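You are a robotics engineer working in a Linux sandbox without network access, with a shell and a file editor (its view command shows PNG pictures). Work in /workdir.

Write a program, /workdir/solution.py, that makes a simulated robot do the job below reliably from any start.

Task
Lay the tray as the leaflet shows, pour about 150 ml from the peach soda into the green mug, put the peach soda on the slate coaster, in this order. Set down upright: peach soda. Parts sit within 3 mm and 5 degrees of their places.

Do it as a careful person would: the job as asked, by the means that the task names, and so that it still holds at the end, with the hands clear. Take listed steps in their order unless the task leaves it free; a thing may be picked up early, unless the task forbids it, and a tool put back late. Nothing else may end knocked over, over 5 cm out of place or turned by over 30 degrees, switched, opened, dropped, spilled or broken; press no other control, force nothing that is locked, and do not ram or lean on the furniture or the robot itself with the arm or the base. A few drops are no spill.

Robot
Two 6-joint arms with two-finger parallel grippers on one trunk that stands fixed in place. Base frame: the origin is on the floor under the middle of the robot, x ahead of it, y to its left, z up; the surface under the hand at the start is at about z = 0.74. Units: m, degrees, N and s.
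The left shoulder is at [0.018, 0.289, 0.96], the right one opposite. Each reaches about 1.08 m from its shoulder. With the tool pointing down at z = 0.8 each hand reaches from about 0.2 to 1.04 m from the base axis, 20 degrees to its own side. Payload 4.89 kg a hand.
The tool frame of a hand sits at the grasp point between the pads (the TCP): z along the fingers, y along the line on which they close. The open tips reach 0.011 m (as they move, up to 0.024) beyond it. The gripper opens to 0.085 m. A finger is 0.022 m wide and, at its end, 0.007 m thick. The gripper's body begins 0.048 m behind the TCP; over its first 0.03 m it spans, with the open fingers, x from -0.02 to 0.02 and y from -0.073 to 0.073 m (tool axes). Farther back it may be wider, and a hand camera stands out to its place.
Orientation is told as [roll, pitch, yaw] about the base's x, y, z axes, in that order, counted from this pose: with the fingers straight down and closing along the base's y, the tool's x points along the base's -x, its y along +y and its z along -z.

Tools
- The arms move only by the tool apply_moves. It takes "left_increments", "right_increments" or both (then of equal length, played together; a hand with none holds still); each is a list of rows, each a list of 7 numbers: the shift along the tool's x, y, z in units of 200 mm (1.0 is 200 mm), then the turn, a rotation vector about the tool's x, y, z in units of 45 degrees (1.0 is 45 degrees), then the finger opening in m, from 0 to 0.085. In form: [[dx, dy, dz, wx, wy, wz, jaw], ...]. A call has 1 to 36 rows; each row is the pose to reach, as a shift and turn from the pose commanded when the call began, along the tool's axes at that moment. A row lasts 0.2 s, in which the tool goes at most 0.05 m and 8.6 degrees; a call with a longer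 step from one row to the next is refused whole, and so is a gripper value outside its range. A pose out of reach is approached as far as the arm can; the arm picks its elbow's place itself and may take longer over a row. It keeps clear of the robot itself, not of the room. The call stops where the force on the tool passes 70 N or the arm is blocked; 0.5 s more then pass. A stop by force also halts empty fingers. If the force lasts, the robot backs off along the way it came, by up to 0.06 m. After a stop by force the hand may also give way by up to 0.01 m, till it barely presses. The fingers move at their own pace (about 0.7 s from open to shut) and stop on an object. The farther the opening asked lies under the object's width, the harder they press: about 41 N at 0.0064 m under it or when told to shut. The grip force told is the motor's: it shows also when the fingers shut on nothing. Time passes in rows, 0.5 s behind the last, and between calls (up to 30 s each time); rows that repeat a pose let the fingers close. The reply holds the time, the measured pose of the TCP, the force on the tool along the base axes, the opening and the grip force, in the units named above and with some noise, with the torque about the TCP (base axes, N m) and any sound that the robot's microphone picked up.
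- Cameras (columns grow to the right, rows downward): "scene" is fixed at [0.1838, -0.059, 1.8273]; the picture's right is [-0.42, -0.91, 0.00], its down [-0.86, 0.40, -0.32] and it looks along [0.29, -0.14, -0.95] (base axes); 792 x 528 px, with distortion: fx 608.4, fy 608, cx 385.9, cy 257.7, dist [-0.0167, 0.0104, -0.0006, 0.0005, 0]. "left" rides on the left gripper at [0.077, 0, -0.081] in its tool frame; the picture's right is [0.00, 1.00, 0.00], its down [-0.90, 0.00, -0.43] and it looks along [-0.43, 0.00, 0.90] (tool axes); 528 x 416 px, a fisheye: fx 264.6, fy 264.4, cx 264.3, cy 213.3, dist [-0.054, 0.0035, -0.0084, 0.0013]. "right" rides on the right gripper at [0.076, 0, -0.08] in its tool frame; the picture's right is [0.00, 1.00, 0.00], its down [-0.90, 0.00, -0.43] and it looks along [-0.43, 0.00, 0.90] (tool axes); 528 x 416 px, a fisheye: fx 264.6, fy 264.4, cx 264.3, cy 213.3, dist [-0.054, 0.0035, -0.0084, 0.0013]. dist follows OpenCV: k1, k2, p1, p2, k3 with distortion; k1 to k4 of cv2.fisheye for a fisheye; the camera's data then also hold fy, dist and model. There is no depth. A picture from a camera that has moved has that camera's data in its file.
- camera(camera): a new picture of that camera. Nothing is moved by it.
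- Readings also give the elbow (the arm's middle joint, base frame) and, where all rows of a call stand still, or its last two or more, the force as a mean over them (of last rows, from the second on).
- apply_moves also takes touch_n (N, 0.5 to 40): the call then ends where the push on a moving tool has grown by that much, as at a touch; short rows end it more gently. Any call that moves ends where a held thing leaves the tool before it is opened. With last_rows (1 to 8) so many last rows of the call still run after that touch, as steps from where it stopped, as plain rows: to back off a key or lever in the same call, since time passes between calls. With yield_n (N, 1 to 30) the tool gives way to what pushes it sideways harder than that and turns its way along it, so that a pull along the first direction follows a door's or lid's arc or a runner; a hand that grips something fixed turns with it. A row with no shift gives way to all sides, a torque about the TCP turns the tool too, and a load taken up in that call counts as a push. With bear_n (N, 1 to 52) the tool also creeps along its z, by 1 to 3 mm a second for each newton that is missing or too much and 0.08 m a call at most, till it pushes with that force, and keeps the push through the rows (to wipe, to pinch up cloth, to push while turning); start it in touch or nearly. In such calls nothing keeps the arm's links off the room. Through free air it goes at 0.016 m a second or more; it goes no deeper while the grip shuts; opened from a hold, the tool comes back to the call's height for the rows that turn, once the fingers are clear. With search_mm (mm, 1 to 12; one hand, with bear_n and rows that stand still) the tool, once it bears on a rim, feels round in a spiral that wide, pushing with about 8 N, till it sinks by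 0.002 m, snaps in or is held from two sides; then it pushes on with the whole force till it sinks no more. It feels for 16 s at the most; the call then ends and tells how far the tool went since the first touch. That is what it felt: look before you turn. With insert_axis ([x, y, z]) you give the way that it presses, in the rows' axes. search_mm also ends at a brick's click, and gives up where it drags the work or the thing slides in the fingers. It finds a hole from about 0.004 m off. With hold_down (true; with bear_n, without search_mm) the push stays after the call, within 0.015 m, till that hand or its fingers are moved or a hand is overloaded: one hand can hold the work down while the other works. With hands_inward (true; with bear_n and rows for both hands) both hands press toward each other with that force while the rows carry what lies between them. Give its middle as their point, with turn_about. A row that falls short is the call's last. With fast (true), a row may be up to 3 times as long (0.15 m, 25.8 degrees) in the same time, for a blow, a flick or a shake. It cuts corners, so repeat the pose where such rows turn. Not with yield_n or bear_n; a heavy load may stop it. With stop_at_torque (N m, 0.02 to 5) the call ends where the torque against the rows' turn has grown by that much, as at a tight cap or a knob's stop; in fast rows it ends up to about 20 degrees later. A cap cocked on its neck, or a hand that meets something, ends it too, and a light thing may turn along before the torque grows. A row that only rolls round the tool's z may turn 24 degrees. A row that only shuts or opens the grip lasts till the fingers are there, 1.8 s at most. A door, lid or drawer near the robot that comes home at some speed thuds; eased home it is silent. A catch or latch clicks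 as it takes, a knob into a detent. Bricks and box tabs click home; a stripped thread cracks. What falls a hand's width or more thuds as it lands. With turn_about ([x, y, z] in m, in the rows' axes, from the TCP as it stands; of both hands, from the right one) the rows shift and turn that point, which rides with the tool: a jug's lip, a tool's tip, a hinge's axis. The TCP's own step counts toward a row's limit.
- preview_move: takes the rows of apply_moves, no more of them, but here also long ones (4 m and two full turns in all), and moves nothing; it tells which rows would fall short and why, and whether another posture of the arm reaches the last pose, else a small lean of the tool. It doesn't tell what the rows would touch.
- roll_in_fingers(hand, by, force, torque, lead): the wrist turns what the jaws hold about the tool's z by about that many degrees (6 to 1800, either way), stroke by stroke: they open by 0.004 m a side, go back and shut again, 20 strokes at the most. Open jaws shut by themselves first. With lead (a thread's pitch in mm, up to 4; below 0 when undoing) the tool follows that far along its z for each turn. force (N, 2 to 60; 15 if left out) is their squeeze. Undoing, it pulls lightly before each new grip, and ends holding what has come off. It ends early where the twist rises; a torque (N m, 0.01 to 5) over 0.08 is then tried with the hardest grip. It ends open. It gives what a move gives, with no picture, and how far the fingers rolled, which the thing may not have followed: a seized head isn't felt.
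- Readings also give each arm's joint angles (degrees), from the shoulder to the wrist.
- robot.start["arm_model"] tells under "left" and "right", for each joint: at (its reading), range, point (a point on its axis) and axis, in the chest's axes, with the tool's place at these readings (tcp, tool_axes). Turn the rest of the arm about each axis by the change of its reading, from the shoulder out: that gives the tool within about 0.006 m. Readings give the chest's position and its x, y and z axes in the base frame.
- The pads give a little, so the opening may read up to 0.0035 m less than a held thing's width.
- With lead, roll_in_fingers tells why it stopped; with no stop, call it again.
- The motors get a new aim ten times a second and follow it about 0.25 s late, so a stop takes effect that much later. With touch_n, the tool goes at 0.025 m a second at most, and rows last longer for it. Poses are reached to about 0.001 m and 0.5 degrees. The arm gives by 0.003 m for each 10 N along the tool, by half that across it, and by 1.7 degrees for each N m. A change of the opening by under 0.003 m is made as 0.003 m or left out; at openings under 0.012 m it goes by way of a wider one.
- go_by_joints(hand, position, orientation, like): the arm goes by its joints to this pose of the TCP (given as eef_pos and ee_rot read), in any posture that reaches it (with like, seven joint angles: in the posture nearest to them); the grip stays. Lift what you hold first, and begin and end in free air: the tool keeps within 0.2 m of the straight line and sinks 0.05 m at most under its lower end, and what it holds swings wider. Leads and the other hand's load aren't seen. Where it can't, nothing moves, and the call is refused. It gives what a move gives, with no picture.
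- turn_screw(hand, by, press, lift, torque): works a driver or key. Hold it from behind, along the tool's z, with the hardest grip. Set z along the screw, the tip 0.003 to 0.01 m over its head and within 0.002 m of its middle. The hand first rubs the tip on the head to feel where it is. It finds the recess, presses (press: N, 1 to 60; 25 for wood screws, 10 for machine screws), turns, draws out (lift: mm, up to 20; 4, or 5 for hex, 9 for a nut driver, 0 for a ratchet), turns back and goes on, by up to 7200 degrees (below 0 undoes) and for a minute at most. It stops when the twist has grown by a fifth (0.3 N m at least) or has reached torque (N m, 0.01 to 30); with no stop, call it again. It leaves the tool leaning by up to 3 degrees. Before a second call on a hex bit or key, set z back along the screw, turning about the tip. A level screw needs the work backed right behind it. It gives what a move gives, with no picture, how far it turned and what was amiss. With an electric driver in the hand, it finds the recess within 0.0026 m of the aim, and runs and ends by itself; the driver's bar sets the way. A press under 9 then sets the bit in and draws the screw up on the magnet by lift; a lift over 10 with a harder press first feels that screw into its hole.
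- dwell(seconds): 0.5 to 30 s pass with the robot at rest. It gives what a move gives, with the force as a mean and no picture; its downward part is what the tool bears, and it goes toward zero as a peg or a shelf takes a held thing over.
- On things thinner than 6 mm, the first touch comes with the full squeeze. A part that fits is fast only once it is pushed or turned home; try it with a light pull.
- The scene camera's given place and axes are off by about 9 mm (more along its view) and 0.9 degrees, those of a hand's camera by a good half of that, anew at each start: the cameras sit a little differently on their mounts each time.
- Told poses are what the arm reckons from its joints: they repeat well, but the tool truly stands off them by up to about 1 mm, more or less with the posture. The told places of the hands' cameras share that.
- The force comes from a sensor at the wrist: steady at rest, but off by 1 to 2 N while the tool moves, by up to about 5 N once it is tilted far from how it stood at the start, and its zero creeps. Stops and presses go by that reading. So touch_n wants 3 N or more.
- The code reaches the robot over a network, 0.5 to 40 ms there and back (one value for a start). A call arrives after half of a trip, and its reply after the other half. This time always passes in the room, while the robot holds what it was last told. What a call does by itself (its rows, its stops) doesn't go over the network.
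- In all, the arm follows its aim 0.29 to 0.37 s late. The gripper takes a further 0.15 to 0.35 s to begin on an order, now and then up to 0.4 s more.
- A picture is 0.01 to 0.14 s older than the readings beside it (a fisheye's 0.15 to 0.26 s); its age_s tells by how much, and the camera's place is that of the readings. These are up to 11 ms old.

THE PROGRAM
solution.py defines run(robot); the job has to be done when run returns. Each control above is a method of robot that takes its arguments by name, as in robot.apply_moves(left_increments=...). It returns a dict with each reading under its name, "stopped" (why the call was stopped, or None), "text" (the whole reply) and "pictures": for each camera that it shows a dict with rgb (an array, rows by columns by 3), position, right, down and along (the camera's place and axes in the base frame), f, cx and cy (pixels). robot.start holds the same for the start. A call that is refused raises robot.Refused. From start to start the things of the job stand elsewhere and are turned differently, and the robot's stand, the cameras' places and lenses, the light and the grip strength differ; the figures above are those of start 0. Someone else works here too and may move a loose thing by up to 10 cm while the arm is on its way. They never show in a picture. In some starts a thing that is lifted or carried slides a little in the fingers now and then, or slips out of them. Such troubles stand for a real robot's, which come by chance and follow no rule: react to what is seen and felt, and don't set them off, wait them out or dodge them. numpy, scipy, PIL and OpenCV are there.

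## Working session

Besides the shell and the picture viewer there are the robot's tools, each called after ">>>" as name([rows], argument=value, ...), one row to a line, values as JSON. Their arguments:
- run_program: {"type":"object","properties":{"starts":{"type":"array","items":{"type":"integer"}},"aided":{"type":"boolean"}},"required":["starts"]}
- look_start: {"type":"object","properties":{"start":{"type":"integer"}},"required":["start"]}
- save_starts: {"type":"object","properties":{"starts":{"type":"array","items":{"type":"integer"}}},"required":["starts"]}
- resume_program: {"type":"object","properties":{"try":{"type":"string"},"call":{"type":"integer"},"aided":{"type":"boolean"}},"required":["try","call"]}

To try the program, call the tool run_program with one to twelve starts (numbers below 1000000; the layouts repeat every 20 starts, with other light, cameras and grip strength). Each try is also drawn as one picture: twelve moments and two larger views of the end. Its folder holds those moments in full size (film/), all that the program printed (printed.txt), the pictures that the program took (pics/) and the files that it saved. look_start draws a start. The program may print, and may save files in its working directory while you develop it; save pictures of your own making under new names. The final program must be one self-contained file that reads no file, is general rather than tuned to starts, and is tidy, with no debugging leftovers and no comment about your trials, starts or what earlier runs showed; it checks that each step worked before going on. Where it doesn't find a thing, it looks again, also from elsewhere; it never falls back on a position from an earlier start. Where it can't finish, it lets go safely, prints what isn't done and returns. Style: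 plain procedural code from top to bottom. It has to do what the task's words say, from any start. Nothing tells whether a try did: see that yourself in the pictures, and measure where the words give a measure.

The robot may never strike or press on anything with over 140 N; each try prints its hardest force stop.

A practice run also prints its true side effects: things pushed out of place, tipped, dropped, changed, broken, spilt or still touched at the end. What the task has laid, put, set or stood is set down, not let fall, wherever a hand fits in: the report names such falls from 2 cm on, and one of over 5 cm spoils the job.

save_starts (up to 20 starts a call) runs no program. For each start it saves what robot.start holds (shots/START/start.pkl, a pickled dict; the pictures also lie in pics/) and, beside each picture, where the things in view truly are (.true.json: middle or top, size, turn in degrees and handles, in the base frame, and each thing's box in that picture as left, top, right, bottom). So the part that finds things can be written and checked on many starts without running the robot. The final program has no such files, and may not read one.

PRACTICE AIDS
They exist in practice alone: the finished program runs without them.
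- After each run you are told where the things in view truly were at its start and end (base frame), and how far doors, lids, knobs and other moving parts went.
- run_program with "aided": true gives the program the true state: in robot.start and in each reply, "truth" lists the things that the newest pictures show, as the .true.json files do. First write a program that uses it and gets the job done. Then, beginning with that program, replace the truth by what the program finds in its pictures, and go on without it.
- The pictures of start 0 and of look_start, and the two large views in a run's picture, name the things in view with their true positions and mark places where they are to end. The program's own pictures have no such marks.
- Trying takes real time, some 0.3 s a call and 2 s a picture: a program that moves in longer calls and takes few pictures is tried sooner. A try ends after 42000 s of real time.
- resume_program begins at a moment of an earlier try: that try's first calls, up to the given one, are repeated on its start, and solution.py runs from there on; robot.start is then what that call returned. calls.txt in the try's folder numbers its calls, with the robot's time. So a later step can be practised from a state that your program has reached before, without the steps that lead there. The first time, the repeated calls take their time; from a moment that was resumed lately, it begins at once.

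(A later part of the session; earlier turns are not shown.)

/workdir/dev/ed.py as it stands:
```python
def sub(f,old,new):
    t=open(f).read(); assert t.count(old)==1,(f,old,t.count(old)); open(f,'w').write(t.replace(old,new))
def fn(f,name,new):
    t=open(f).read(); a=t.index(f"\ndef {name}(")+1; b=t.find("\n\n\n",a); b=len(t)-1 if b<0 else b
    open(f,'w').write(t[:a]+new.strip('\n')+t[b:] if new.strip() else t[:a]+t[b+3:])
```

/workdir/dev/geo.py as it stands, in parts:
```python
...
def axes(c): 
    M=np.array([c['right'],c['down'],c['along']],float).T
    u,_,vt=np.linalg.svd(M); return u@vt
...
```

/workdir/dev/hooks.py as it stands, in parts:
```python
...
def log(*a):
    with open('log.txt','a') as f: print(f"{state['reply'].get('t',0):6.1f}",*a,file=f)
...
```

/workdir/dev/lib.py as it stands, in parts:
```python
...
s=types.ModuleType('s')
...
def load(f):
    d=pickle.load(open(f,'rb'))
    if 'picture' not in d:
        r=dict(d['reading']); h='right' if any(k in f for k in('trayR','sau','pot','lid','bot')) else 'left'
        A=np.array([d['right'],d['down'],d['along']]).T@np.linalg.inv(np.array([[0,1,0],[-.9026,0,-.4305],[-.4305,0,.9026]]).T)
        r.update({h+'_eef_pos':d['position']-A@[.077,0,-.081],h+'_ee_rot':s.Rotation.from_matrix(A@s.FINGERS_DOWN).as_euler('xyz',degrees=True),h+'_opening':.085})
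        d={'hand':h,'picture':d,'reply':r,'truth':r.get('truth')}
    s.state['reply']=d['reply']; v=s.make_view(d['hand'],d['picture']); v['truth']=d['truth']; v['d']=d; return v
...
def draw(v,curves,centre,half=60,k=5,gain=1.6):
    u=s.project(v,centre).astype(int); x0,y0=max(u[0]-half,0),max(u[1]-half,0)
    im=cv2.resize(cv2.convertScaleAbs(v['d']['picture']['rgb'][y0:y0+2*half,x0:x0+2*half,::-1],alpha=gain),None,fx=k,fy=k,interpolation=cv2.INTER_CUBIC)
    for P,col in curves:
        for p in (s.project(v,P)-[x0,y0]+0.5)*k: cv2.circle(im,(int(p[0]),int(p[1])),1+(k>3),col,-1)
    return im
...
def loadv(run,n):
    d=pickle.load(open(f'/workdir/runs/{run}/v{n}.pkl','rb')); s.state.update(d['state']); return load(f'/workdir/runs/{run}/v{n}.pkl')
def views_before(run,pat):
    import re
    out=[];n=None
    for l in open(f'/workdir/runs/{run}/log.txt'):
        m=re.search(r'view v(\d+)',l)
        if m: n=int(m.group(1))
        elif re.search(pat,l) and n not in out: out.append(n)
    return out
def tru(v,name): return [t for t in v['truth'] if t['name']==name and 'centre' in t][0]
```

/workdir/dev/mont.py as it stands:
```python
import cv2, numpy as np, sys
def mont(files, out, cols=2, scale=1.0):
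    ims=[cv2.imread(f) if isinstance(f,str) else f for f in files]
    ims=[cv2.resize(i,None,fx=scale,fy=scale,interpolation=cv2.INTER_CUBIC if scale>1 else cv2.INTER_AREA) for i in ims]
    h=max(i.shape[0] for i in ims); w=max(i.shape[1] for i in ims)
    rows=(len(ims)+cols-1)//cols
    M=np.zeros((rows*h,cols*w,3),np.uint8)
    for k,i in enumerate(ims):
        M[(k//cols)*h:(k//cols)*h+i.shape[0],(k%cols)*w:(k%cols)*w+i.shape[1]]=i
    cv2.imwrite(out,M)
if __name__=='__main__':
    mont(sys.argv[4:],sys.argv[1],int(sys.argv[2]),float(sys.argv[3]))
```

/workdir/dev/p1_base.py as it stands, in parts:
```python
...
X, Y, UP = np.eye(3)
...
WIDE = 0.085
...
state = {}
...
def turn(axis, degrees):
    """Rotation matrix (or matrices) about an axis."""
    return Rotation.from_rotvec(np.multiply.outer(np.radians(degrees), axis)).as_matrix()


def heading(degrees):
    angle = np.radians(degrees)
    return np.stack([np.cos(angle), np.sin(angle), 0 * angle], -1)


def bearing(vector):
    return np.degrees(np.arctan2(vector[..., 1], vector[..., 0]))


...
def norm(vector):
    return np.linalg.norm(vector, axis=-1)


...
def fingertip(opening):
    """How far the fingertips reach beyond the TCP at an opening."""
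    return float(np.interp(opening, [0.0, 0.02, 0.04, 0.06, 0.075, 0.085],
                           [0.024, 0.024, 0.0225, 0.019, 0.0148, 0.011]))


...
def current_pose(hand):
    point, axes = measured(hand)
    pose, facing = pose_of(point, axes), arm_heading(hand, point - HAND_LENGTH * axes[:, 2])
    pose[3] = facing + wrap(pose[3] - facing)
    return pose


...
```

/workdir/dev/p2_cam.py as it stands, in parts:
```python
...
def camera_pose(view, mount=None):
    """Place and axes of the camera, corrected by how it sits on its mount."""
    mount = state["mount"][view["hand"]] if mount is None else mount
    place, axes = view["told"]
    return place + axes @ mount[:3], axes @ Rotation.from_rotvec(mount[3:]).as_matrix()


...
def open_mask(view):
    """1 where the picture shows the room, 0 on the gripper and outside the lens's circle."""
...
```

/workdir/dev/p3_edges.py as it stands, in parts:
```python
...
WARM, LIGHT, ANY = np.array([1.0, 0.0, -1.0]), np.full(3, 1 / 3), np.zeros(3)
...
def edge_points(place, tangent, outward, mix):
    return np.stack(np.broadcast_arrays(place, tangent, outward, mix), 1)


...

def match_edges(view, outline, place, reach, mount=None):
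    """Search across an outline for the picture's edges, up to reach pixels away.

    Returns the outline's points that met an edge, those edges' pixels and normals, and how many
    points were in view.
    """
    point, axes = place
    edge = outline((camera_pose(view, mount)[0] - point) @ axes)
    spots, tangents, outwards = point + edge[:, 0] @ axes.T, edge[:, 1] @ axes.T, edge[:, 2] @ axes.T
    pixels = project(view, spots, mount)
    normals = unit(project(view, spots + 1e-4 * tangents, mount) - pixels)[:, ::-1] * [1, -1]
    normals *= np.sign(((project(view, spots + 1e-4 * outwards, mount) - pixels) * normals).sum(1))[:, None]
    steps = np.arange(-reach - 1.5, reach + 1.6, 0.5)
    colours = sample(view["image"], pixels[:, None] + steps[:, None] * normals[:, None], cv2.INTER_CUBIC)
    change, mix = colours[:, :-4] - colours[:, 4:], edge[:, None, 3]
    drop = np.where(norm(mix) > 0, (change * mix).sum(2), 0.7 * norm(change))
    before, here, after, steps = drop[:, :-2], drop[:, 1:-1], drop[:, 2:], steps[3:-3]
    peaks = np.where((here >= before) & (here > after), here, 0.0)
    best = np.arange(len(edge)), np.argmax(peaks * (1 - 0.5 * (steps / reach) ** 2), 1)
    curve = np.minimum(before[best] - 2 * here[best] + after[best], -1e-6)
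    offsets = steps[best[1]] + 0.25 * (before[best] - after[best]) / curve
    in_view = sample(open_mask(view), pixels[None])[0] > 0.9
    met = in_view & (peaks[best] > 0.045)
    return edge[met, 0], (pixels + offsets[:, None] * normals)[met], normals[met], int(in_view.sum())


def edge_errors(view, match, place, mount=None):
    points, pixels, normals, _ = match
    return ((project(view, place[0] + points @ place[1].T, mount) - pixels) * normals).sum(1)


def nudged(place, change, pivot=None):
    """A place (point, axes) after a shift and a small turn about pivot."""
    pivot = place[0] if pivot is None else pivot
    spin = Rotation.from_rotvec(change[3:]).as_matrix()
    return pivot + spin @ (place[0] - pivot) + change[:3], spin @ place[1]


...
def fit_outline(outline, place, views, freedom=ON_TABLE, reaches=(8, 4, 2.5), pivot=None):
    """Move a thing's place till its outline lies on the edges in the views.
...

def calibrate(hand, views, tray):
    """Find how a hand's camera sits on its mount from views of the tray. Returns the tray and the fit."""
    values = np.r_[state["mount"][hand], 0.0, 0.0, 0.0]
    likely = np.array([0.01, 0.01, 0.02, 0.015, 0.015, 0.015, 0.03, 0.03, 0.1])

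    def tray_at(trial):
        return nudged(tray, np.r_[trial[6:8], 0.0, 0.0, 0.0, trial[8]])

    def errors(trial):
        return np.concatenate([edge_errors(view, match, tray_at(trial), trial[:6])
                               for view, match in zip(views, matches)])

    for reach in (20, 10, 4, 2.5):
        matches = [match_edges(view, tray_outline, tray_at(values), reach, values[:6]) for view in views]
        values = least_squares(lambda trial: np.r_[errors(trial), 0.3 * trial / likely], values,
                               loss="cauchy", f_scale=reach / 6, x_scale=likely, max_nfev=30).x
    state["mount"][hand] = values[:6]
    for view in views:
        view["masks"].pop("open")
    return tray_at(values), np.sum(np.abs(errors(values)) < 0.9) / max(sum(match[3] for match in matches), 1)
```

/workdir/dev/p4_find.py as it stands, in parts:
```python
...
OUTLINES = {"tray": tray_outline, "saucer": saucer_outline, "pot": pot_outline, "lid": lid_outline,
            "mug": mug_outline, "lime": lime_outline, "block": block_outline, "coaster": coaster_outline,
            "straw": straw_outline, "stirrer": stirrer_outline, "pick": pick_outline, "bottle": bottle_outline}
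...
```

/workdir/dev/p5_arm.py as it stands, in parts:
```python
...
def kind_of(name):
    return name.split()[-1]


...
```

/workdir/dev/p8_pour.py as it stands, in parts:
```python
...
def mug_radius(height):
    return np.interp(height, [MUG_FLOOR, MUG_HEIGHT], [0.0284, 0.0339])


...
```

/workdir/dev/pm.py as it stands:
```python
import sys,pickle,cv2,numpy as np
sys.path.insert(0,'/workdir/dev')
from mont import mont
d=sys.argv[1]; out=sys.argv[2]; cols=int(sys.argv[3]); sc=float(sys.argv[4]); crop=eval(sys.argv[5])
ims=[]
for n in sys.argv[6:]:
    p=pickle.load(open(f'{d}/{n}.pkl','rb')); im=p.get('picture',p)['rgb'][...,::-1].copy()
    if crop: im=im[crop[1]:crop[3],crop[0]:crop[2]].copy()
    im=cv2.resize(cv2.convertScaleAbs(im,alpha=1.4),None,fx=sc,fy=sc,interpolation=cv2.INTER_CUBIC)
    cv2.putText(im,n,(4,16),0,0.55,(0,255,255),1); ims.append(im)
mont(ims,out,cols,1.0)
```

View /workdir/dev/a.png

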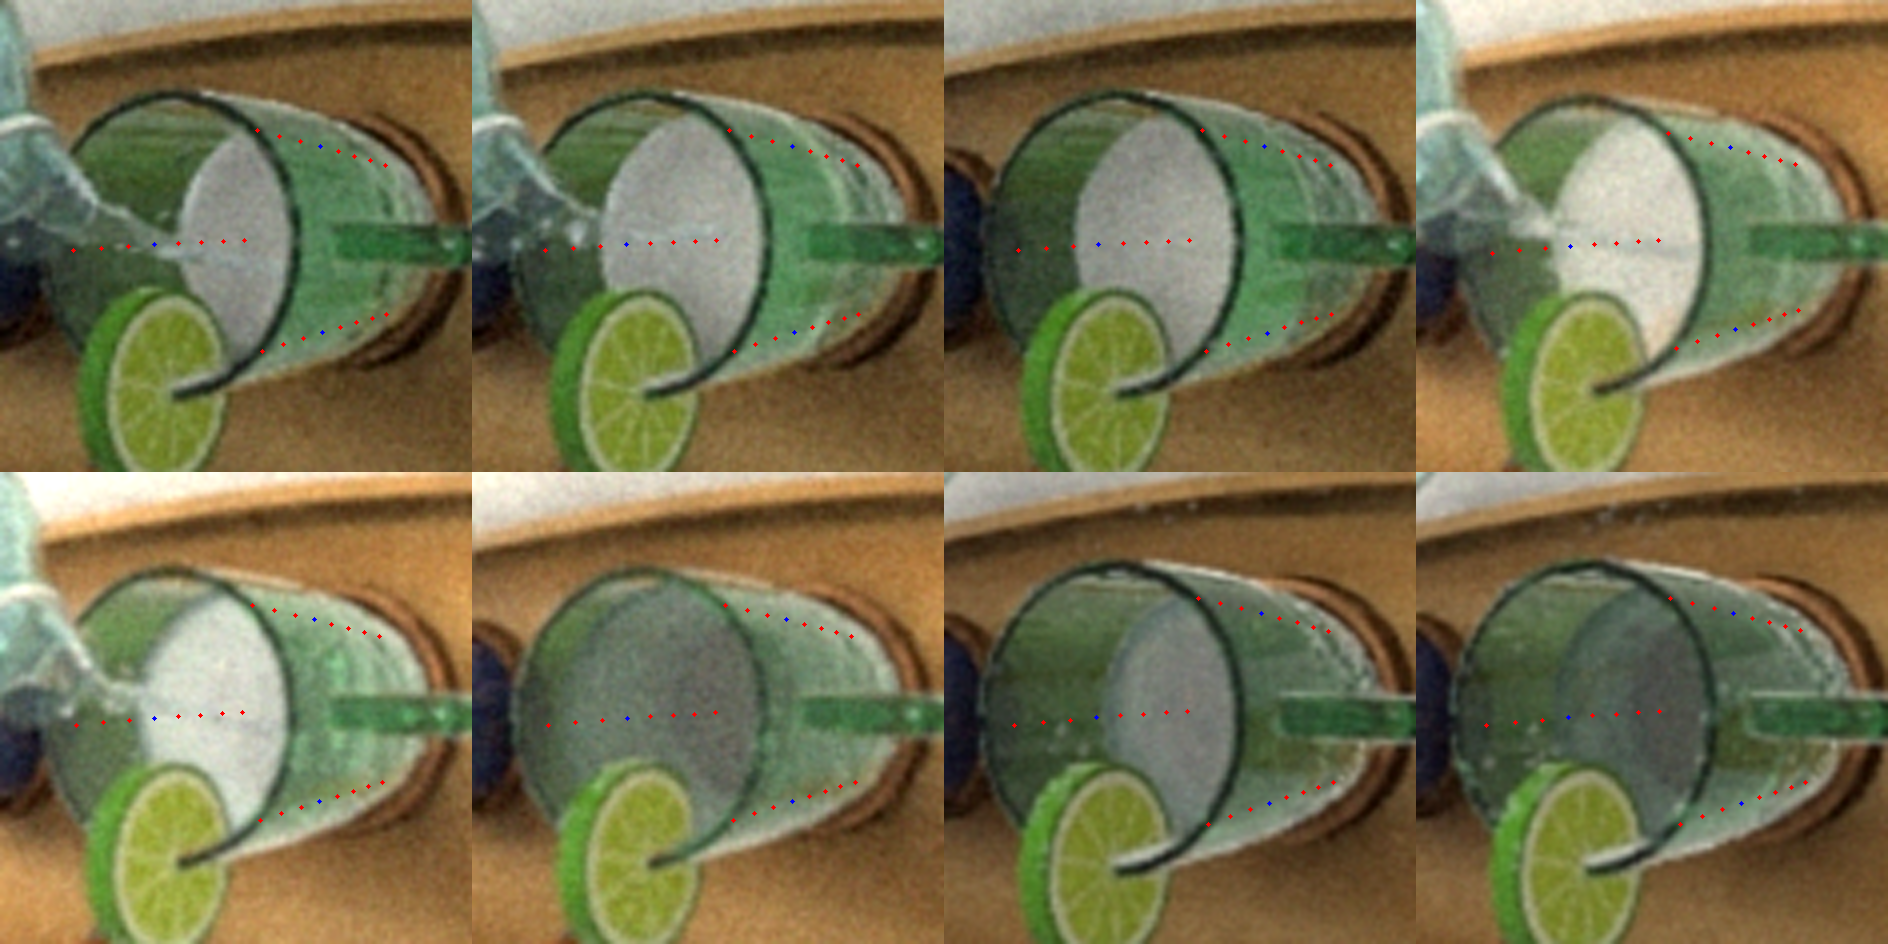

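```bash
cd /workdir/dev; export OMP_NUM_THREADS=1; cat > t1.py <<'E'
from lib import *
ims=[]
for run,ks in (('013_start54',range(-7,0)),('013_start58',range(-7,0)),('013_start50',range(-7,0))):
    ns=views_before(run,' ML ')
    for k in ks:
        v=loadv(run,ns[k]); m=s.state['things']['mug'][0]; b=s.bearing(s.camera_pose(v)[0]-m)
        P=[(m+s.mug_radius(h)*s.heading(b+np.array([-50,50.,180]))+h*s.UP,(0,0,255) if round(h*1000)!=50 else (255,0,0)) for h in np.arange(.01,.081,.01)]
        im=draw(v,P,m+.073*s.UP,half=46,k=3,gain=1.8); r=v['d']['reply']; cv2.putText(im,f"{r['t']} Fz {r['right_ft_force'][2]}",(2,14),0,.5,(0,255,255),1); ims.append(im)
mont(ims,'a.png',7,1.0)
E
python3 t1.py
```

```text
(no output)
```

View /workdir/dev/a.png

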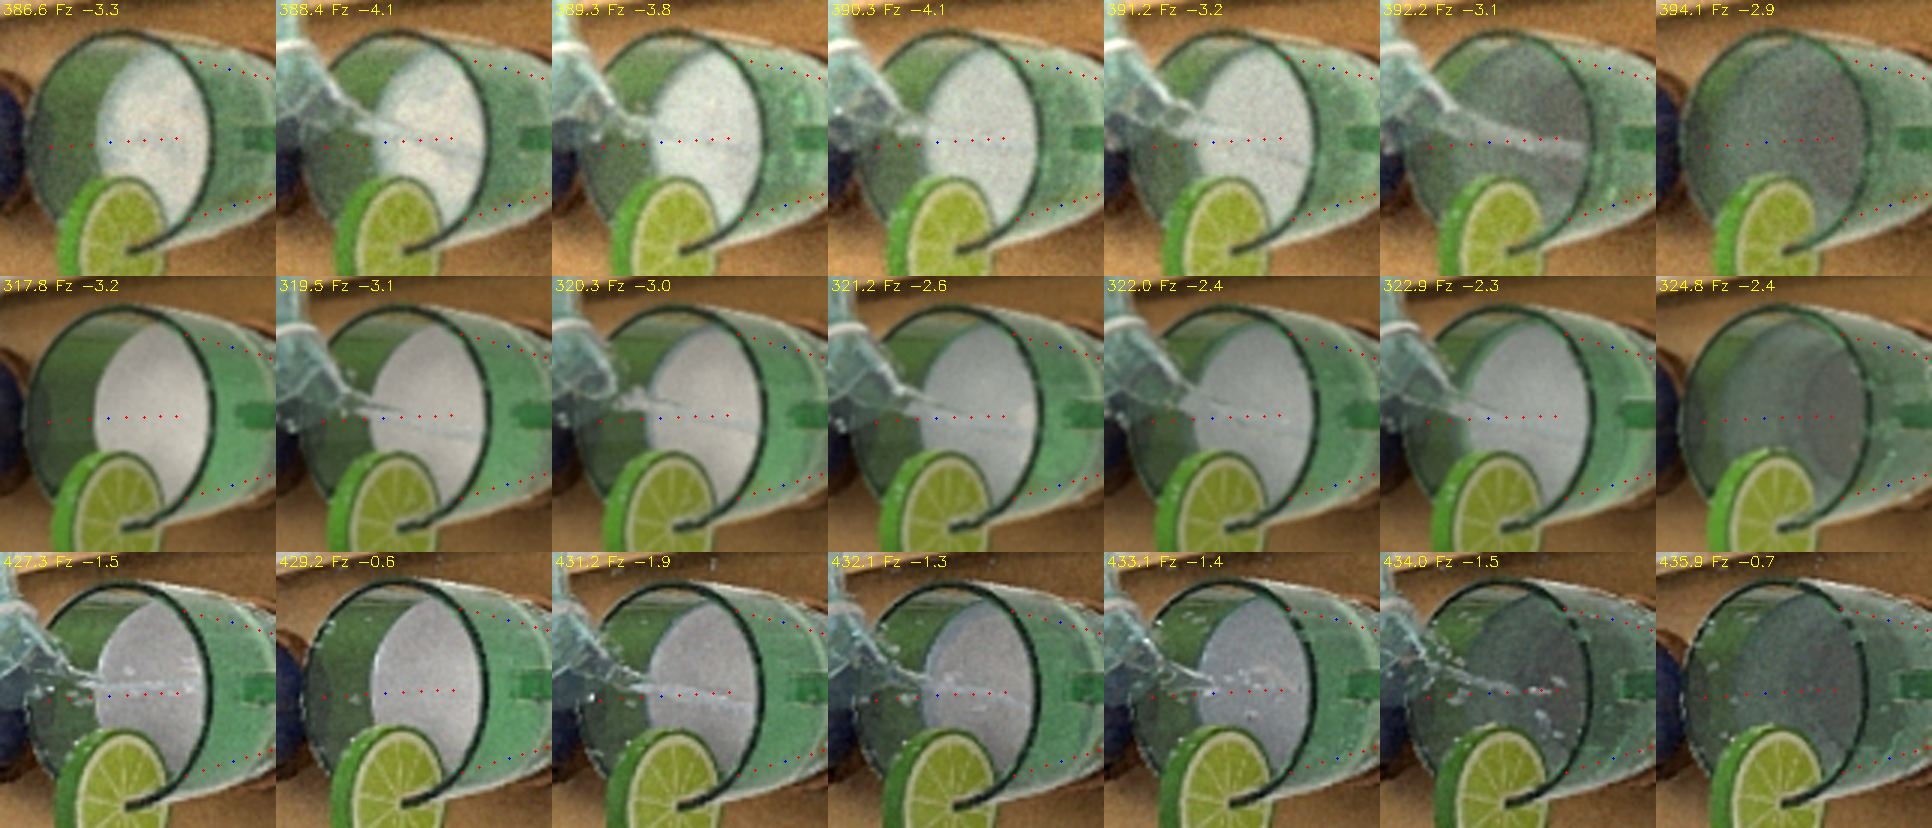

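```bash
cd /workdir/dev; export OMP_NUM_THREADS=1
cat > t1.py <<'E'
from lib import *
import re
A=[];Y=[]
runs=[49,50,52,53,54,55,56,58,59,68]
for i,k in enumerate(runs):
    run=f'013_start{k}'; ns=views_before(run,' ML '); L=open(f'../runs/{run}/log.txt').read()
    ml=[float(x) for x in re.findall(r' ML ([\d.]+)',L)]; tl=[float(x) for x in re.findall(r'   tilt ([\d.]+)',L)][1:]
    h='left' if k==68 else 'right'; rows=[]
    for n,m,t in zip(ns,ml,tl):
        if t<60: break
        r=pickle.load(open(f'../runs/{run}/v{n}.pkl','rb'))['reply']; rows.append((m,t,r[h+'_ft_force'][2]))
    r0=pickle.load(open(f'../runs/{run}/v{ns[0]-1}.pkl','rb'))['reply'][h+'_ft_force'][2]; r1=pickle.load(open(f'../runs/{run}/v{n}.pkl','rb'))['reply'][h+'_ft_force'][2]
    R=np.array(rows); X=np.c_[R[:,0],R[:,1]-80,np.ones(len(R))]; c=np.linalg.lstsq(X,R[:,2],rcond=None)[0]
    print(k,'N/100ml',round(c[0]*100,2),'N/deg',round(c[1],3),'res',round(np.std(X@c-R[:,2]),2),'55:',r0,r1,m,R[:,2])
E
python3 t1.py
```

```text
49 N/100ml 1.37 N/deg -0.074 res 0.31 55: -2.4 -0.2 142.7 [-2.9 -3.6 -3.3 -4.  -3.3 -3.8 -4.  -4.5 -4.7 -5.  -3.9 -3.8 -3.9 -4.1 -3.5 -2.9 -3.5 -3.3 -3.6]
50 N/100ml 1.51 N/deg -0.059 res 0.35 55: -2.2 -0.6 136.9 [-1.8 -1.9 -2.1 -3.3 -2.9 -2.4 -3.3 -2.8 -3.4 -3.4 -2.6 -2.8 -3.  -2.4 -2.6 -1.7 -2.  -1.8 -1.5]
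52 N/100ml 0.89 N/deg 0.005 res 0.2 55: -4.2 -3.4 133.8 [-3.6 -3.1 -3.6 -3.5 -3.6 -3.5 -2.9 -3.5 -3.3 -3.3 -3.1 -2.8 -2.5 -2.2 -2.6 -2.3 -2. ]
53 N/100ml 1.31 N/deg -0.019 res 0.25 55: -3.2 -2.3 138.1 [-3.2 -4.1 -3.4 -3.1 -3.3 -3.8 -3.8 -3.5 -3.7 -3.6 -3.4 -3.1 -2.5 -2.6 -2.4 -2.3 -2.1 -2.1]
54 N/100ml 1.86 N/deg -0.078 res 0.2 55: -4.9 -3.3 134.8 [-4.4 -4.4 -4.7 -4.9 -5.  -5.6 -5.7 -5.2 -5.5 -4.6 -4.4 -4.4 -4.4 -4.2 -3.8 -3.7]
55 N/100ml 0.47 N/deg 0.071 res 0.3 55: -3.8 -3.4 138.0 [-4.5 -3.7 -4.5 -3.4 -3.5 -3.8 -3.2 -3.3 -3.1 -2.7 -2.5 -2.3 -2.8 -2.  -1.9 -2.5]
56 N/100ml 1.14 N/deg -0.02 res 0.2 55: -2.4 -1.4 141.5 [-2.9 -2.7 -2.9 -3.  -2.9 -2.8 -2.7 -3.  -3.1 -3.2 -2.7 -2.6 -2.7 -2.2 -2.5 -2.2 -1.7 -1.3 -1.6]
58 N/100ml 1.43 N/deg -0.052 res 0.25 55: -4.0 -3.2 136.3 [-3.6 -4.  -4.  -4.1 -4.1 -4.6 -5.  -4.5 -4.2 -3.8 -3.5 -3.3 -3.9 -3.4 -3.3 -2.8]
59 N/100ml 0.95 N/deg -0.017 res 0.3 55: -3.8 -3.4 144.0 [-3.8 -3.5 -3.8 -4.4 -4.  -4.3 -4.  -3.3 -4.3 -3.7 -3.5 -3.8 -3.4 -3.3 -2.5 -2.7 -3.1 -3.1]
68 N/100ml 1.42 N/deg -0.0 res 0.38 55: -3.4 -2.7 143.0 [-2.9 -2.9 -3.4 -3.4 -3.4 -2.9 -2.5 -3.5 -2.9 -3.1 -3.2 -2.5 -2.4 -0.9 -1.2 -1.8 -1.6 -1.4 -1.2]
```

```bash
cd /workdir/runs; awk '$1>=78 && $1<=126' 013_start52/log.txt | grep -v 'route\|view' | cut -c1-150; echo; awk '$1>=130 && $1<=175' 013_start50/log.txt | grep -v 'route\|view' | cut -c1-160; echo; tail -12 009_start44/log.txt | cut -c1-200
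```

```text
  79.7   there right saucer q 0.96 [507.8 145.2 748. ] tilt 0.0 yaw 0.0 | err [-0.2  2.2  0. ] ttilt 0
  81.1   there right saucer q 1.00 [507.6 145.1 748. ] tilt 0.0 yaw 0.0 | err [-0.4  2.1  0. ] ttilt 0
  84.0   move right off [0.5 0.3 0.1] F [-0.2 -0.4 -0.2]  
  87.2   jaw right 73.0 77.5 N 17.2
  91.0   load right saucer q 0.63 d [0. 0. 0.] [672.6  77.4 787.3] tilt 0.0 yaw 30.3 | err [-0.4  0.4  0.3] ttilt 0
  91.0   there tray q 0.98 [689.9 152.8 760.5] tilt 0.0 yaw 0.1 | err [-0.1  2.8  0.5] ttilt 0
  93.1   move right off [0.5 0.  0. ] F [-0.2 -0.7 -0.3]  
  94.5   move right off [ 0.4  0.  15.1] F [ 0.3 -1.2  0.4] TOUCH 
  96.6   move right off [ 0.4 -0.9 14.9] F [ 0.2 -0.2 -0.5] TOUCH 
  96.6 !!lower failed [ 0.4 -0.9  4.9] [30.1 -0.1  0. ]
  99.2   load right saucer q 0.60 d [0. 0. 0.] [672.4  81.  786.9] tilt 0.0 yaw 29.8 | err [-0.6  1.  -0.1] ttilt 2
  99.2   there tray q 1.00 [690.2 152.8 760.5] tilt 0.0 yaw 0.1 | err [0.2 2.8 0.5] ttilt 0
 101.1   move right off [0.4 0.3 0.2] F [ 0.2 -0.9 -0.5]  
 102.6   move right off [ 0.2  0.2 14.6] F [-0.1 -0.6 -0.3] TOUCH 
 104.7   move right off [-0.6  0.5 14.5] F [ 0.5 -0.1  0.2] TOUCH 
 104.7 !!lower failed [-0.6  0.5  4.5] [30.1 -0.1  0. ]
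 107.3   load right saucer q 0.69 d [0. 0. 0.] [673.4  80.8 787.3] tilt 0.1 yaw 30.3 | err [0.4 0.8 0.3] ttilt 4
 107.3   there tray q 0.92 [689.9 152.6 760.5] tilt 0.0 yaw 0.1 | err [-0.1  2.6  0.5] ttilt 0
 109.4   move right off [-0.3  0.1  0. ] F [-0.2 -1.1  0.2]  
 110.9   move right off [-0.3 -0.  13.2] F [-0.6 -0.8 -0.3] TOUCH 
 113.1   move right off [-0.6 -0.1 13.1] F [-0.6 -1.2  0.7] TOUCH 
 113.1 !!lower failed [-0.6 -0.1  3.1] [30.1 -0.1  0. ]
 115.7   load right saucer q 0.46 d [0. 0. 0.] [673.6  80.1 787. ] tilt 0.2 yaw 30.3 | err [-0.4  1.1  0. ] ttilt 5
 115.7   there tray q 0.95 [690.  152.5 760.5] tilt 0.0 yaw 0.1 | err [0.  2.5 0.5] ttilt 0
 117.8   move right off [-0.4  0.3 -0.1] F [-0.1 -0.4  0.1]  
 119.3   move right off [ 0.8 -0.1 12.7] F [-0.7 -1.4  0.5] TOUCH 
 119.3   lower [ 0.8 -0.1  2.7] [30.1 -0.1  0. ]
 120.5   jaw right 85.0 85.3 N 0.0
 122.5   there tray q 1.00 [690.  152.5 760.5] tilt 0.0 yaw 0.0 | err [0.  2.5 0.5] ttilt 0
 122.5   there right saucer q 1.00 [673.6  81.3 757. ] tilt 0.0 yaw 30.3 | err [-0.4  2.3  0. ] ttilt 0
 122.5 SITS right saucer 0.31 [0.5 0.8 0. ] tilt 0.0
 122.5 plan mug ('left', 0, 195)

 131.1   jaw right 67.0 73.2 N 31.2
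 142.1   load mug q 0.48 d [0. 0. 0.] [522.   91.1 834. ] tilt 0.1 yaw 90.2 | err [ 0.  -0.9  0. ] ttilt 0 tyaw 90.0
 142.1   there tray q 0.88 [539.9  -0.7 760.5] tilt 0.0 yaw -0.2 | err [-0.1 -0.7  0.5] ttilt 0
 144.3   move right off [0.2 0.2 0.3] F [-0.3 -0.4 -1.2]  
 146.3   move right off [-0.4 -0.7 11.6] F [-0.9  0.2 -1.8] TOUCH 
 146.3   lower [-0.4 -0.7  1.6] [-90.4   0.3   0. ]
 147.6   jaw right 85.0 85.2 N 0.1
 149.6   there tray q 0.96 [539.8  -0.7 760.5] tilt 0.0 yaw -0.2 | err [-0.2 -0.7  0.5] ttilt 0
 149.6   there mug q 0.81 [523.6  86.9 797. ] tilt 0.0 yaw 90.0 | err [ 0.6 -2.1 -1. ] ttilt 2 tyaw 90.0
 149.6 !!SITS NOT mug 0.91 [ 0.7 -2.6  0. ] tilt 0.0
 149.6 plan mug ('left', 0, 195)
 161.2   there mug q 0.75 [522.9  88.2 797. ] tilt 0.0 yaw 89.3 | err [-0.1 -0.8 -1. ] ttilt 2 tyaw 90.0
 162.7   there mug q 0.61 [522.9  87.9 797. ] tilt 0.0 yaw 89.2 | err [-0.1 -1.1 -1. ] ttilt 2 tyaw 90.0
 165.7   move left off [ 0.   0.3 -0.1] F [ 0.  -0.3  0.6]  
 168.9   jaw left 67.0 73.2 N 32.0
 172.1   load mug q 0.52 d [0. 0. 0.] [523.6  89.5 834.3] tilt 0.4 yaw 89.7 | err [-0.4 -0.5 -0.7] ttilt 2 tyaw 90.0
 172.1   there tray q 0.78 [539.2   0.5 760.5] tilt 0.0 yaw 0.1 | err [-0.8  0.5  0.5] ttilt 0
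 174.3   move left off [-0.1  0.4 -0.6] F [ 0.2 -0.8 -2.1]  

 270.7 SITS stirrer [-0.1 -0.1  0. ] tilt 0.1
 270.7 plan pick ('left', 15, 345)
 270.7   route left 3 z 0.981 to [805.9 261.8 926.6   5.2  15.    0. ]
 273.9 view v42 left
 273.9   there pick q 1.00 [808.8 262.2 792.5] tilt 0.1 yaw 20.2 | err [-0.2  1.2  0.5] ttilt 0
 275.4 view v43 left
 275.4   there pick q 1.00 [808.8 262.4 792.5] tilt 0.1 yaw 20.3 | err [-0.2  1.4  0.5] ttilt 0
 278.3   move left off [ 0.3  0.1 -0.1] F [-0.1  0.3  1.5]  
 280.9   jaw left 10.0 14.9 N 16.4
 282.4   route left 4 z 0.921 to [ 747.8 -127.6  901.5  -30.    15.5    0. ]
 284.9   move left off [ 84.4 128.6  20.1] F [0.3 0.2 0.7]  !!heard: thud stopped in row 10 (left hand): the held thing left the tool; the commanded pose is now the measured one
 284.9 END
```

```bash
cd /workdir/dev; export OMP_NUM_THREADS=1; cat > t_err.py <<'E'
# error of aim (tray as seen minus arm offset) at each set-down, in the hand's yaw axes
from lib import *
import re
num=lambda t:np.array([float(x) for x in t.split()])
allv=[]
for d in sorted(glob.glob(sys.argv[1])):
    L=open(d+'/log.txt').read().split('\n'); out={'left':[],'right':[]}
    for i,l in enumerate(L):
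        if ' load ' in l and 'there tray' in L[i+1] and 'err' in l and 'err' in L[i+1] and any(k in l for k in('saucer','mug','pot','lid','lime')):
            n,h=re.search(r'view v(\d+) (\w+)',[x for x in L[:i] if ' view v' in x][-1]).groups()
            r=pickle.load(open(f'{d}/v{n}.pkl','rb'))['reply']; s.state['reply']=r; y=s.current_pose(h)[3]
            a=num(re.search(r'err \[(.*?)\]',l).group(1)); b=num(re.search(r'err \[(.*?)\]',L[i+1]).group(1))
            out[h].append(((b-a)@s.turn(s.UP,y))[:2])
    print(d[-2:],*[f"{h} n{len(v)} {np.mean(v,0)} sd {np.std(v,0)}" for h,v in out.items() if v]); allv+=out['left']+out['right']
print(np.sqrt(np.mean(np.square(allv),0)),np.percentile(s.norm(np.array(allv)),[50,90,99]))
E
python3 t_err.py '../runs/013_*'; python3 pm.py ../runs/013_start52 a.png 2 2.2 "(60,200,470,416)" v2 v7
```

```text
49 left n5 [-0.22  0.38] sd [1.14 0.52] right n1 [-1.01  1.62] sd [0. 0.]
50 left n3 [-0.49  0.11] sd [0.55 0.21] right n4 [-0.35  0.53] sd [0.21 0.54]
51 left n4 [-0.25  0.58] sd [0.56 0.19] right n1 [-0.28  0.51] sd [0. 0.]
52 left n4 [0.23 0.78] sd [0.47 0.52] right n5 [0.94 1.46] sd [0.56 0.35]
53 left n3 [-0.22 -0.25] sd [0.31 0.61] right n3 [-0.31  0.31] sd [0.59 0.39]
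54 left n5 [-0.08 -0.5 ] sd [0.11 0.32] right n1 [-0.2  -0.36] sd [0. 0.]
55 left n4 [-0.19 -1.35] sd [0.28 0.59] right n3 [1.22 0.2 ] sd [1.03 0.27]
56 left n6 [ 0.17 -1.18] sd [0.89 0.53] right n1 [-0.45  0.03] sd [0. 0.]
57 left n4 [-0.09 -0.95] sd [0.94 0.3 ] right n2 [ 0.06 -0.09] sd [0.09 0.45]
58 left n5 [-0.35  0.41] sd [0.34 0.51] right n1 [1.56 0.83] sd [0. 0.]
59 left n5 [0.89 0.12] sd [0.61 0.69] right n1 [-0.04  0.72] sd [0. 0.]
68 left n4 [ 0.01 -0.41] sd [0.37 0.3 ] right n2 [-0.51 -1.21] sd [0.31 0.19]
[0.79 0.89] [0.85 1.88 2.48]
```

View /workdir/dev/a.png

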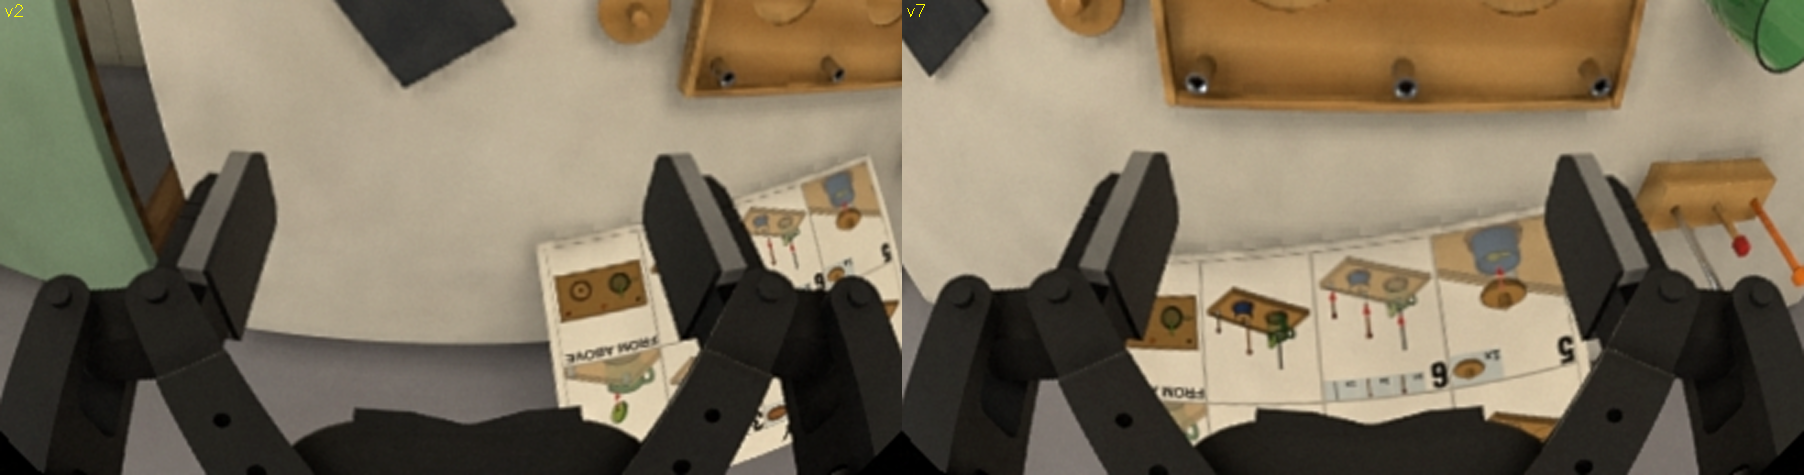

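```bash
cd /workdir/dev; export OMP_NUM_THREADS=1; cat > t1.py <<'E'
from lib import *
def pads(half,tip):
    parts=[]
    for side in (-1,1):
        y=side*half
        parts+=[s.edge_points(np.array([(-0.011,y,z) for z in tip-np.linspace(0.004,0.03,12)]),s.UP,-side*s.Y,-s.LIGHT),
                s.edge_points(np.array([(x,y,tip) for x in np.linspace(-0.008,0.008,12)]),s.X,-side*s.Y,-s.LIGHT),
                s.edge_points(np.array([(0.011,y+side*d,tip) for d in np.linspace(0.0015,0.0055,12)]),s.Y,s.UP,-s.LIGHT)]
    return parts
R=[];ims=[]
for d in sorted(glob.glob('../runs/013_*')+glob.glob('../runs/009_*')):
    run=d.split('/')[-1]; loadv(run,9)
    for h,ns in(('left',(1,3,4,5)),('right',(2,6,7,8))):
        E=[]
        for n in ns:
            v=load(f'{d}/v{n}.pkl'); e=[]
            for p in pads(v['opening']/2,0.011):
                m=s.match_edges(v,lambda eye:p,v['tool'],6); v['masks']['open']=np.ones((416,528),np.float32)
                m=s.match_edges(v,lambda eye:p,v['tool'],6); e.append(np.median(s.edge_errors(v,m,v['tool'])) if len(m[0]) else np.nan)
            E.append(e)
        R.append(np.nanmedian(E,0)); print(run[-2:],h,v['opening'],R[-1],np.nanstd(E,0).max().round(2))
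        if len(ims)<2: ims.append(draw(v,[(v['tool'][0]+np.concatenate(pads(v['opening']/2,.011))[:,0]@v['tool'][1].T,(0,0,255))],v['tool'][0],half=118,k=4)[250:750])
print(np.mean(R,0),np.std(R,0)); mont(ims,'a.png',2,1.0)
E
python3 t1.py
```

```text
41 left 0.0852 [-1.78  0.29 -1.4  -0.86  0.45 -1.56] 2.58
41 right 0.0852 [-1.34 -1.24  3.72  1.58  1.26  3.88] 0.74
42 left 0.0853 [ 0.45  0.89  5.44 -0.18  0.39  5.64] 5.44
42 right 0.0853 [-0.91 -0.51  4.99  0.26  0.4   4.48] 1.56
43 left 0.0851 [-1.43  0.34  5.72  0.12  1.8   1.97] 3.87
43 right 0.0851 [-1.58 -0.75  4.82  1.93  2.51  4.89] 0.96
44 left 0.0852 [-2.3  -0.9   2.71  1.49  2.5   5.75] 3.33
44 right 0.0852 [-0.25  0.46  4.9   0.91  1.43  4.79] 1.65
45 left 0.0851 [ 0.55  1.59  5.56 -1.02  0.4   5.34] 0.94
45 right 0.0851 [-1.03 -0.51  4.48  0.95  1.12  5.15] 0.95
46 left 0.0851 [-0.03  0.57  5.47  2.08  2.88  5.04] 1.07
46 right 0.0851 [-1.94 -1.28  5.56  2.05  2.08  5.75] 3.31
47 left 0.0853 [-2.9  -1.42  5.36  1.48  2.32  5.16] 1.33
47 right 0.0853 [-0.97 -0.17  5.76  0.27  0.74  5.82] 3.78
48 left 0.0851 [-1.6  -1.66  4.21  3.    2.37  4.05] 1.17
48 right 0.0851 [-0.47 -0.05  5.64  1.53  1.72  5.72] 0.4
49 left 0.0852 [-0.83  1.32   nan -0.6   1.05  6.03] nan
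49 right 0.0852 [-3.05 -1.22  6.04  2.43  2.8   5.25] 2.6
50 left 0.0852 [-1.28 -1.17  4.38  1.74  2.22  4.38] 1.84
50 right 0.0852 [-1.19 -0.28  5.28  1.08  1.9   5.51] 0.87
51 left 0.0851 [-1.34 -0.13  6.09 -0.19  1.18  6.16] 2.22
51 right 0.0851 [-1.61 -1.14  4.89  2.58  2.38  4.81] 2.74
52 left 0.0853 [-1.39 -1.8   4.07  3.15  2.03  3.87] 0.82
52 right 0.0853 [-3.03 -2.42  4.56  2.03  1.52  4.78] 1.07
53 left 0.0851 [ 0.48  1.32 -3.71 -0.88  0.25 -2.15] 4.05
53 right 0.0851 [-1.07 -1.37  4.85  2.25  1.67  4.42] 0.88
54 left 0.0851 [-0.12  0.28  4.55  1.73  1.56  4.83] 1.52
54 right 0.0851 [-0.92 -0.03  5.21  0.62  0.83  5.39] 3.78
55 left 0.0852 [ 1.47  1.82  5.05 -1.91 -1.18  4.04] 1.69
55 right 0.0852 [-2.5  -1.6   6.07  1.8   2.56  5.46] 1.14
56 left 0.0853 [ 0.54  1.58  5.75 -1.46 -0.21  5.49] 1.2
56 right 0.0853 [-0.87 -0.43  4.82  0.78  1.21  4.58] 0.51
57 left 0.0853 [ 0.81  1.17  5.37 -0.91 -0.04  5.4 ] 0.82
57 right 0.0853 [-0.9   0.18  5.99 -0.48  0.67  5.94] 1.76
58 left 0.0851 [-0.73  1.72 -0.22 -0.31  2.05  6.1 ] 1.51
58 right 0.0851 [-2.96 -0.8   1.1   2.34  3.52  6.13] 5.12
59 left 0.0853 [-1.    1.12  3.13 -1.28 -0.01  5.4 ] 2.49
59 right 0.0853 [-3.46 -2.4   4.91  3.06  2.93 -3.25] 4.2
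68 left 0.0851 [-0.36 -0.09  5.37  1.72  2.24  5.65] 1.82
68 right 0.0851 [ 1.4   2.03  4.73 -0.11  1.1   4.44] 1.04
[-1.04 -0.17   nan  0.87  1.47  4.51] [1.19 1.19  nan 1.37 1.01 2.11]/workdir/dev/t1.py:21: RuntimeWarning: All-NaN slice encountered
  R.append(np.nanmedian(E,0)); print(run[-2:],h,v['opening'],R[-1],np.nanstd(E,0).max().round(2))
numpy/lib/_nanfunctions_impl.py:2015: RuntimeWarning: Degrees of freedom <= 0 for slice.
  var = nanvar(a, axis=axis, dtype=dtype, out=out, ddof=ddof,
```

View /workdir/dev/a.png

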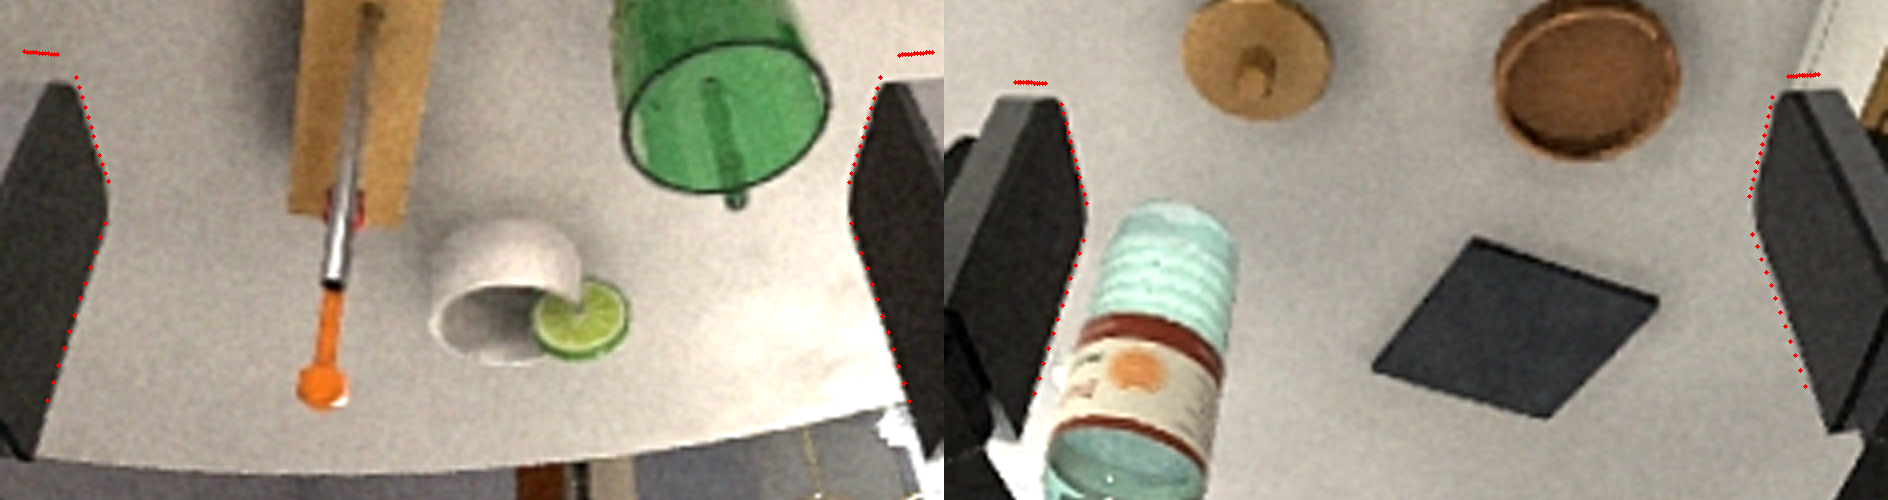

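```bash
cd /workdir/dev; export OMP_NUM_THREADS=1; cp p3_edges.py p3.bak; python3 - <<'E'
from ed import *
sub('p3_edges.py','''def match_edges(''','''def pads_outline(eye):
    """The edges of the wide open pads, in the tool's axes."""
    steps, tip, parts = np.linspace(0, 1, 12)[:, None], fingertip(WIDE), []
    for side in (-Y, Y):
        face = side * WIDE / 2 + tip * UP
        parts += [edge_points(face - 0.011 * X - (0.004 + 0.026 * steps) * UP, UP, -side, -LIGHT),
                  edge_points(face - 0.001 * UP + (0.014 * steps - 0.008) * X, X, -side, -LIGHT),
                  edge_points(face - 0.001 * UP + 0.0084 * X + (0.002 + 0.003 * steps) * side, Y, UP, -LIGHT)]
    return np.concatenate(parts)


def match_edges(''')
fn('p3_edges.py','calibrate','''
def calibrate(hand, views, tray):
    """Find how a hand's camera sits on its mount from views of the tray and the pads. Returns the tray and the fit."""
    values = np.r_[state["mount"][hand], 0.0, 0.0, 0.0]
    likely = np.array([0.01, 0.01, 0.02, 0.015, 0.015, 0.015, 0.03, 0.03, 0.1])
    trays = [(view, tray_outline, None) for view in views]
    pads = [(dict(view, masks={"open": np.ones_like(open_mask(view))}), pads_outline, view["tool"]) for view in views] * PW

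    def tray_at(trial):
        return nudged(tray, np.r_[trial[6:8], 0.0, 0.0, 0.0, trial[8]])

    def errors(trial):
        return np.concatenate([edge_errors(view, match, place or tray_at(trial), trial[:6])
                               for (view, _, place), match in zip(targets, matches)])

    for reach, targets in ((20, trays), (10, trays), (7, trays + pads), (4, trays + pads), (2.5, trays + pads)):
        matches = [match_edges(view, outline, place or tray_at(values), reach, values[:6])
                   for view, outline, place in targets]
        values = least_squares(lambda trial: np.r_[errors(trial), 0.3 * trial / likely], values,
                               loss="cauchy", f_scale=reach / 6, x_scale=likely, max_nfev=30).x
    state["mount"][hand] = values[:6]
    for view in views:
        view["masks"].pop("open")
    return tray_at(values), np.sum(np.abs(errors(values)) < 0.9) / max(sum(match[3] for match in matches), 1)
''')
E
cat > t_cal3.py <<'E'
from lib import *
import re
num=lambda t:np.array([float(x) for x in t.split()])
s.PW=int(sys.argv[1]); half=float(sys.argv[2]); allv=[];Q=[]
def ld(f): v=load(f); v['centre']=v['centre']-half; return v
for d in sorted(glob.glob('../runs/013_*')+glob.glob('../runs/009_*')):
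    run=d.split('/')[-1]; loadv(run,9); tray=s.state['things']['tray']; s.state['mount']={h:np.zeros(6) for h in s.HANDS}
    for h,ns in(('left',(1,3,4,5)),('right',(2,6,7,8))): Q.append(s.calibrate(h,[ld(f'{d}/v{n}.pkl') for n in ns],tray)[1])
    L=open(d+'/log.txt').read().split('\n'); out={'left':[],'right':[]}
    for i,l in enumerate(L):
        if ' load ' in l and 'there tray' in L[i+1] and 'err' in l and 'err' in L[i+1] and any(k in l for k in('saucer','mug','pot','lid','lime')):
            n,h=re.search(r'view v(\d+) (\w+)',[x for x in L[:i] if ' view v' in x][-1]).groups()
            v=ld(f'{d}/v{n}.pkl'); y=s.current_pose(h)[3]; st=v['d']['state']; name,held=st['load'][h]
            try: tt=tru(v,'drinks tray')['centre']
            except IndexError: continue
            a=num(re.search(r'err \[(.*?)\]',l).group(1))-num(re.search(r' d \[(.*?)\]',l).group(1))@v['tool'][1].T
            b=(s.fit_outline(s.tray_outline,tray,[v],s.ON_TABLE/5)[0][0]-tt)*1000
            # shift of the grip point by the new calibration
            j=[k for k,x in enumerate(L[:i]) if f'there {name}' in x][-1]; m=re.search(r'view v(\d+)',[x for x in L[:j] if ' view v' in x][-1]).group(1)
            w=ld(f'{d}/v{m}.pkl'); yw=s.current_pose(h)[3]; o=s.OUTLINES[s.kind_of(name)]; pl=w['d']['state']['things'][name]
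            new=s.fit_outline(o,pl,[w],s.ON_TABLE/5)[0][0]; keep=s.state['mount']; s.state['mount']=st['mount']; w=load(f'{d}/v{m}.pkl'); old=s.fit_outline(o,pl,[w],s.ON_TABLE/5)[0][0]; s.state['mount']=keep
            e=((b-a)@s.turn(s.UP,y))[:2]; e[0]-=1000*(new-old)@s.heading(yw); out[h].append(e)
    allv+=out['left']+out['right']
print(sys.argv[1:],'mean',np.mean(allv,0),'rms',np.sqrt(np.mean(np.square(allv),0)),np.percentile(s.norm(np.array(allv)),[50,90,99]),'q',np.percentile(Q,[0,10,50]))
E
(python3 t_cal3.py 0 0; python3 t_cal3.py 1 0;python3 t_cal3.py 3 0.5) & (python3 t_cal3.py 3 0; python3 t_cal3.py 0 0.5; python3 t_cal3.py 1 0.5); wait
```

```text
['0', '0'] mean [-0.12  0.07] rms [0.85 0.81] [0.92 1.8  2.59] q [0.97 0.97 0.98]
['3', '0'] mean [-0.11 -0.12] rms [0.88 0.67] [0.83 1.68 2.61] q [0.68 0.72 0.8 ]
['1', '0'] mean [-0.1  -0.12] rms [0.86 0.67] [0.87 1.67 2.57] q [0.78 0.82 0.86]
['0', '0.5'] mean [-0.09  0.07] rms [0.87 0.82] [0.92 1.87 2.59] q [0.97 0.97 0.98]
['1', '0.5'] mean [-0.07 -0.12] rms [0.87 0.67] [0.89 1.64 2.62] q [0.78 0.82 0.86]
['3', '0.5'] mean [-0.07 -0.13] rms [0.89 0.67] [0.84 1.63 2.71] q [0.68 0.72 0.8 ]
```

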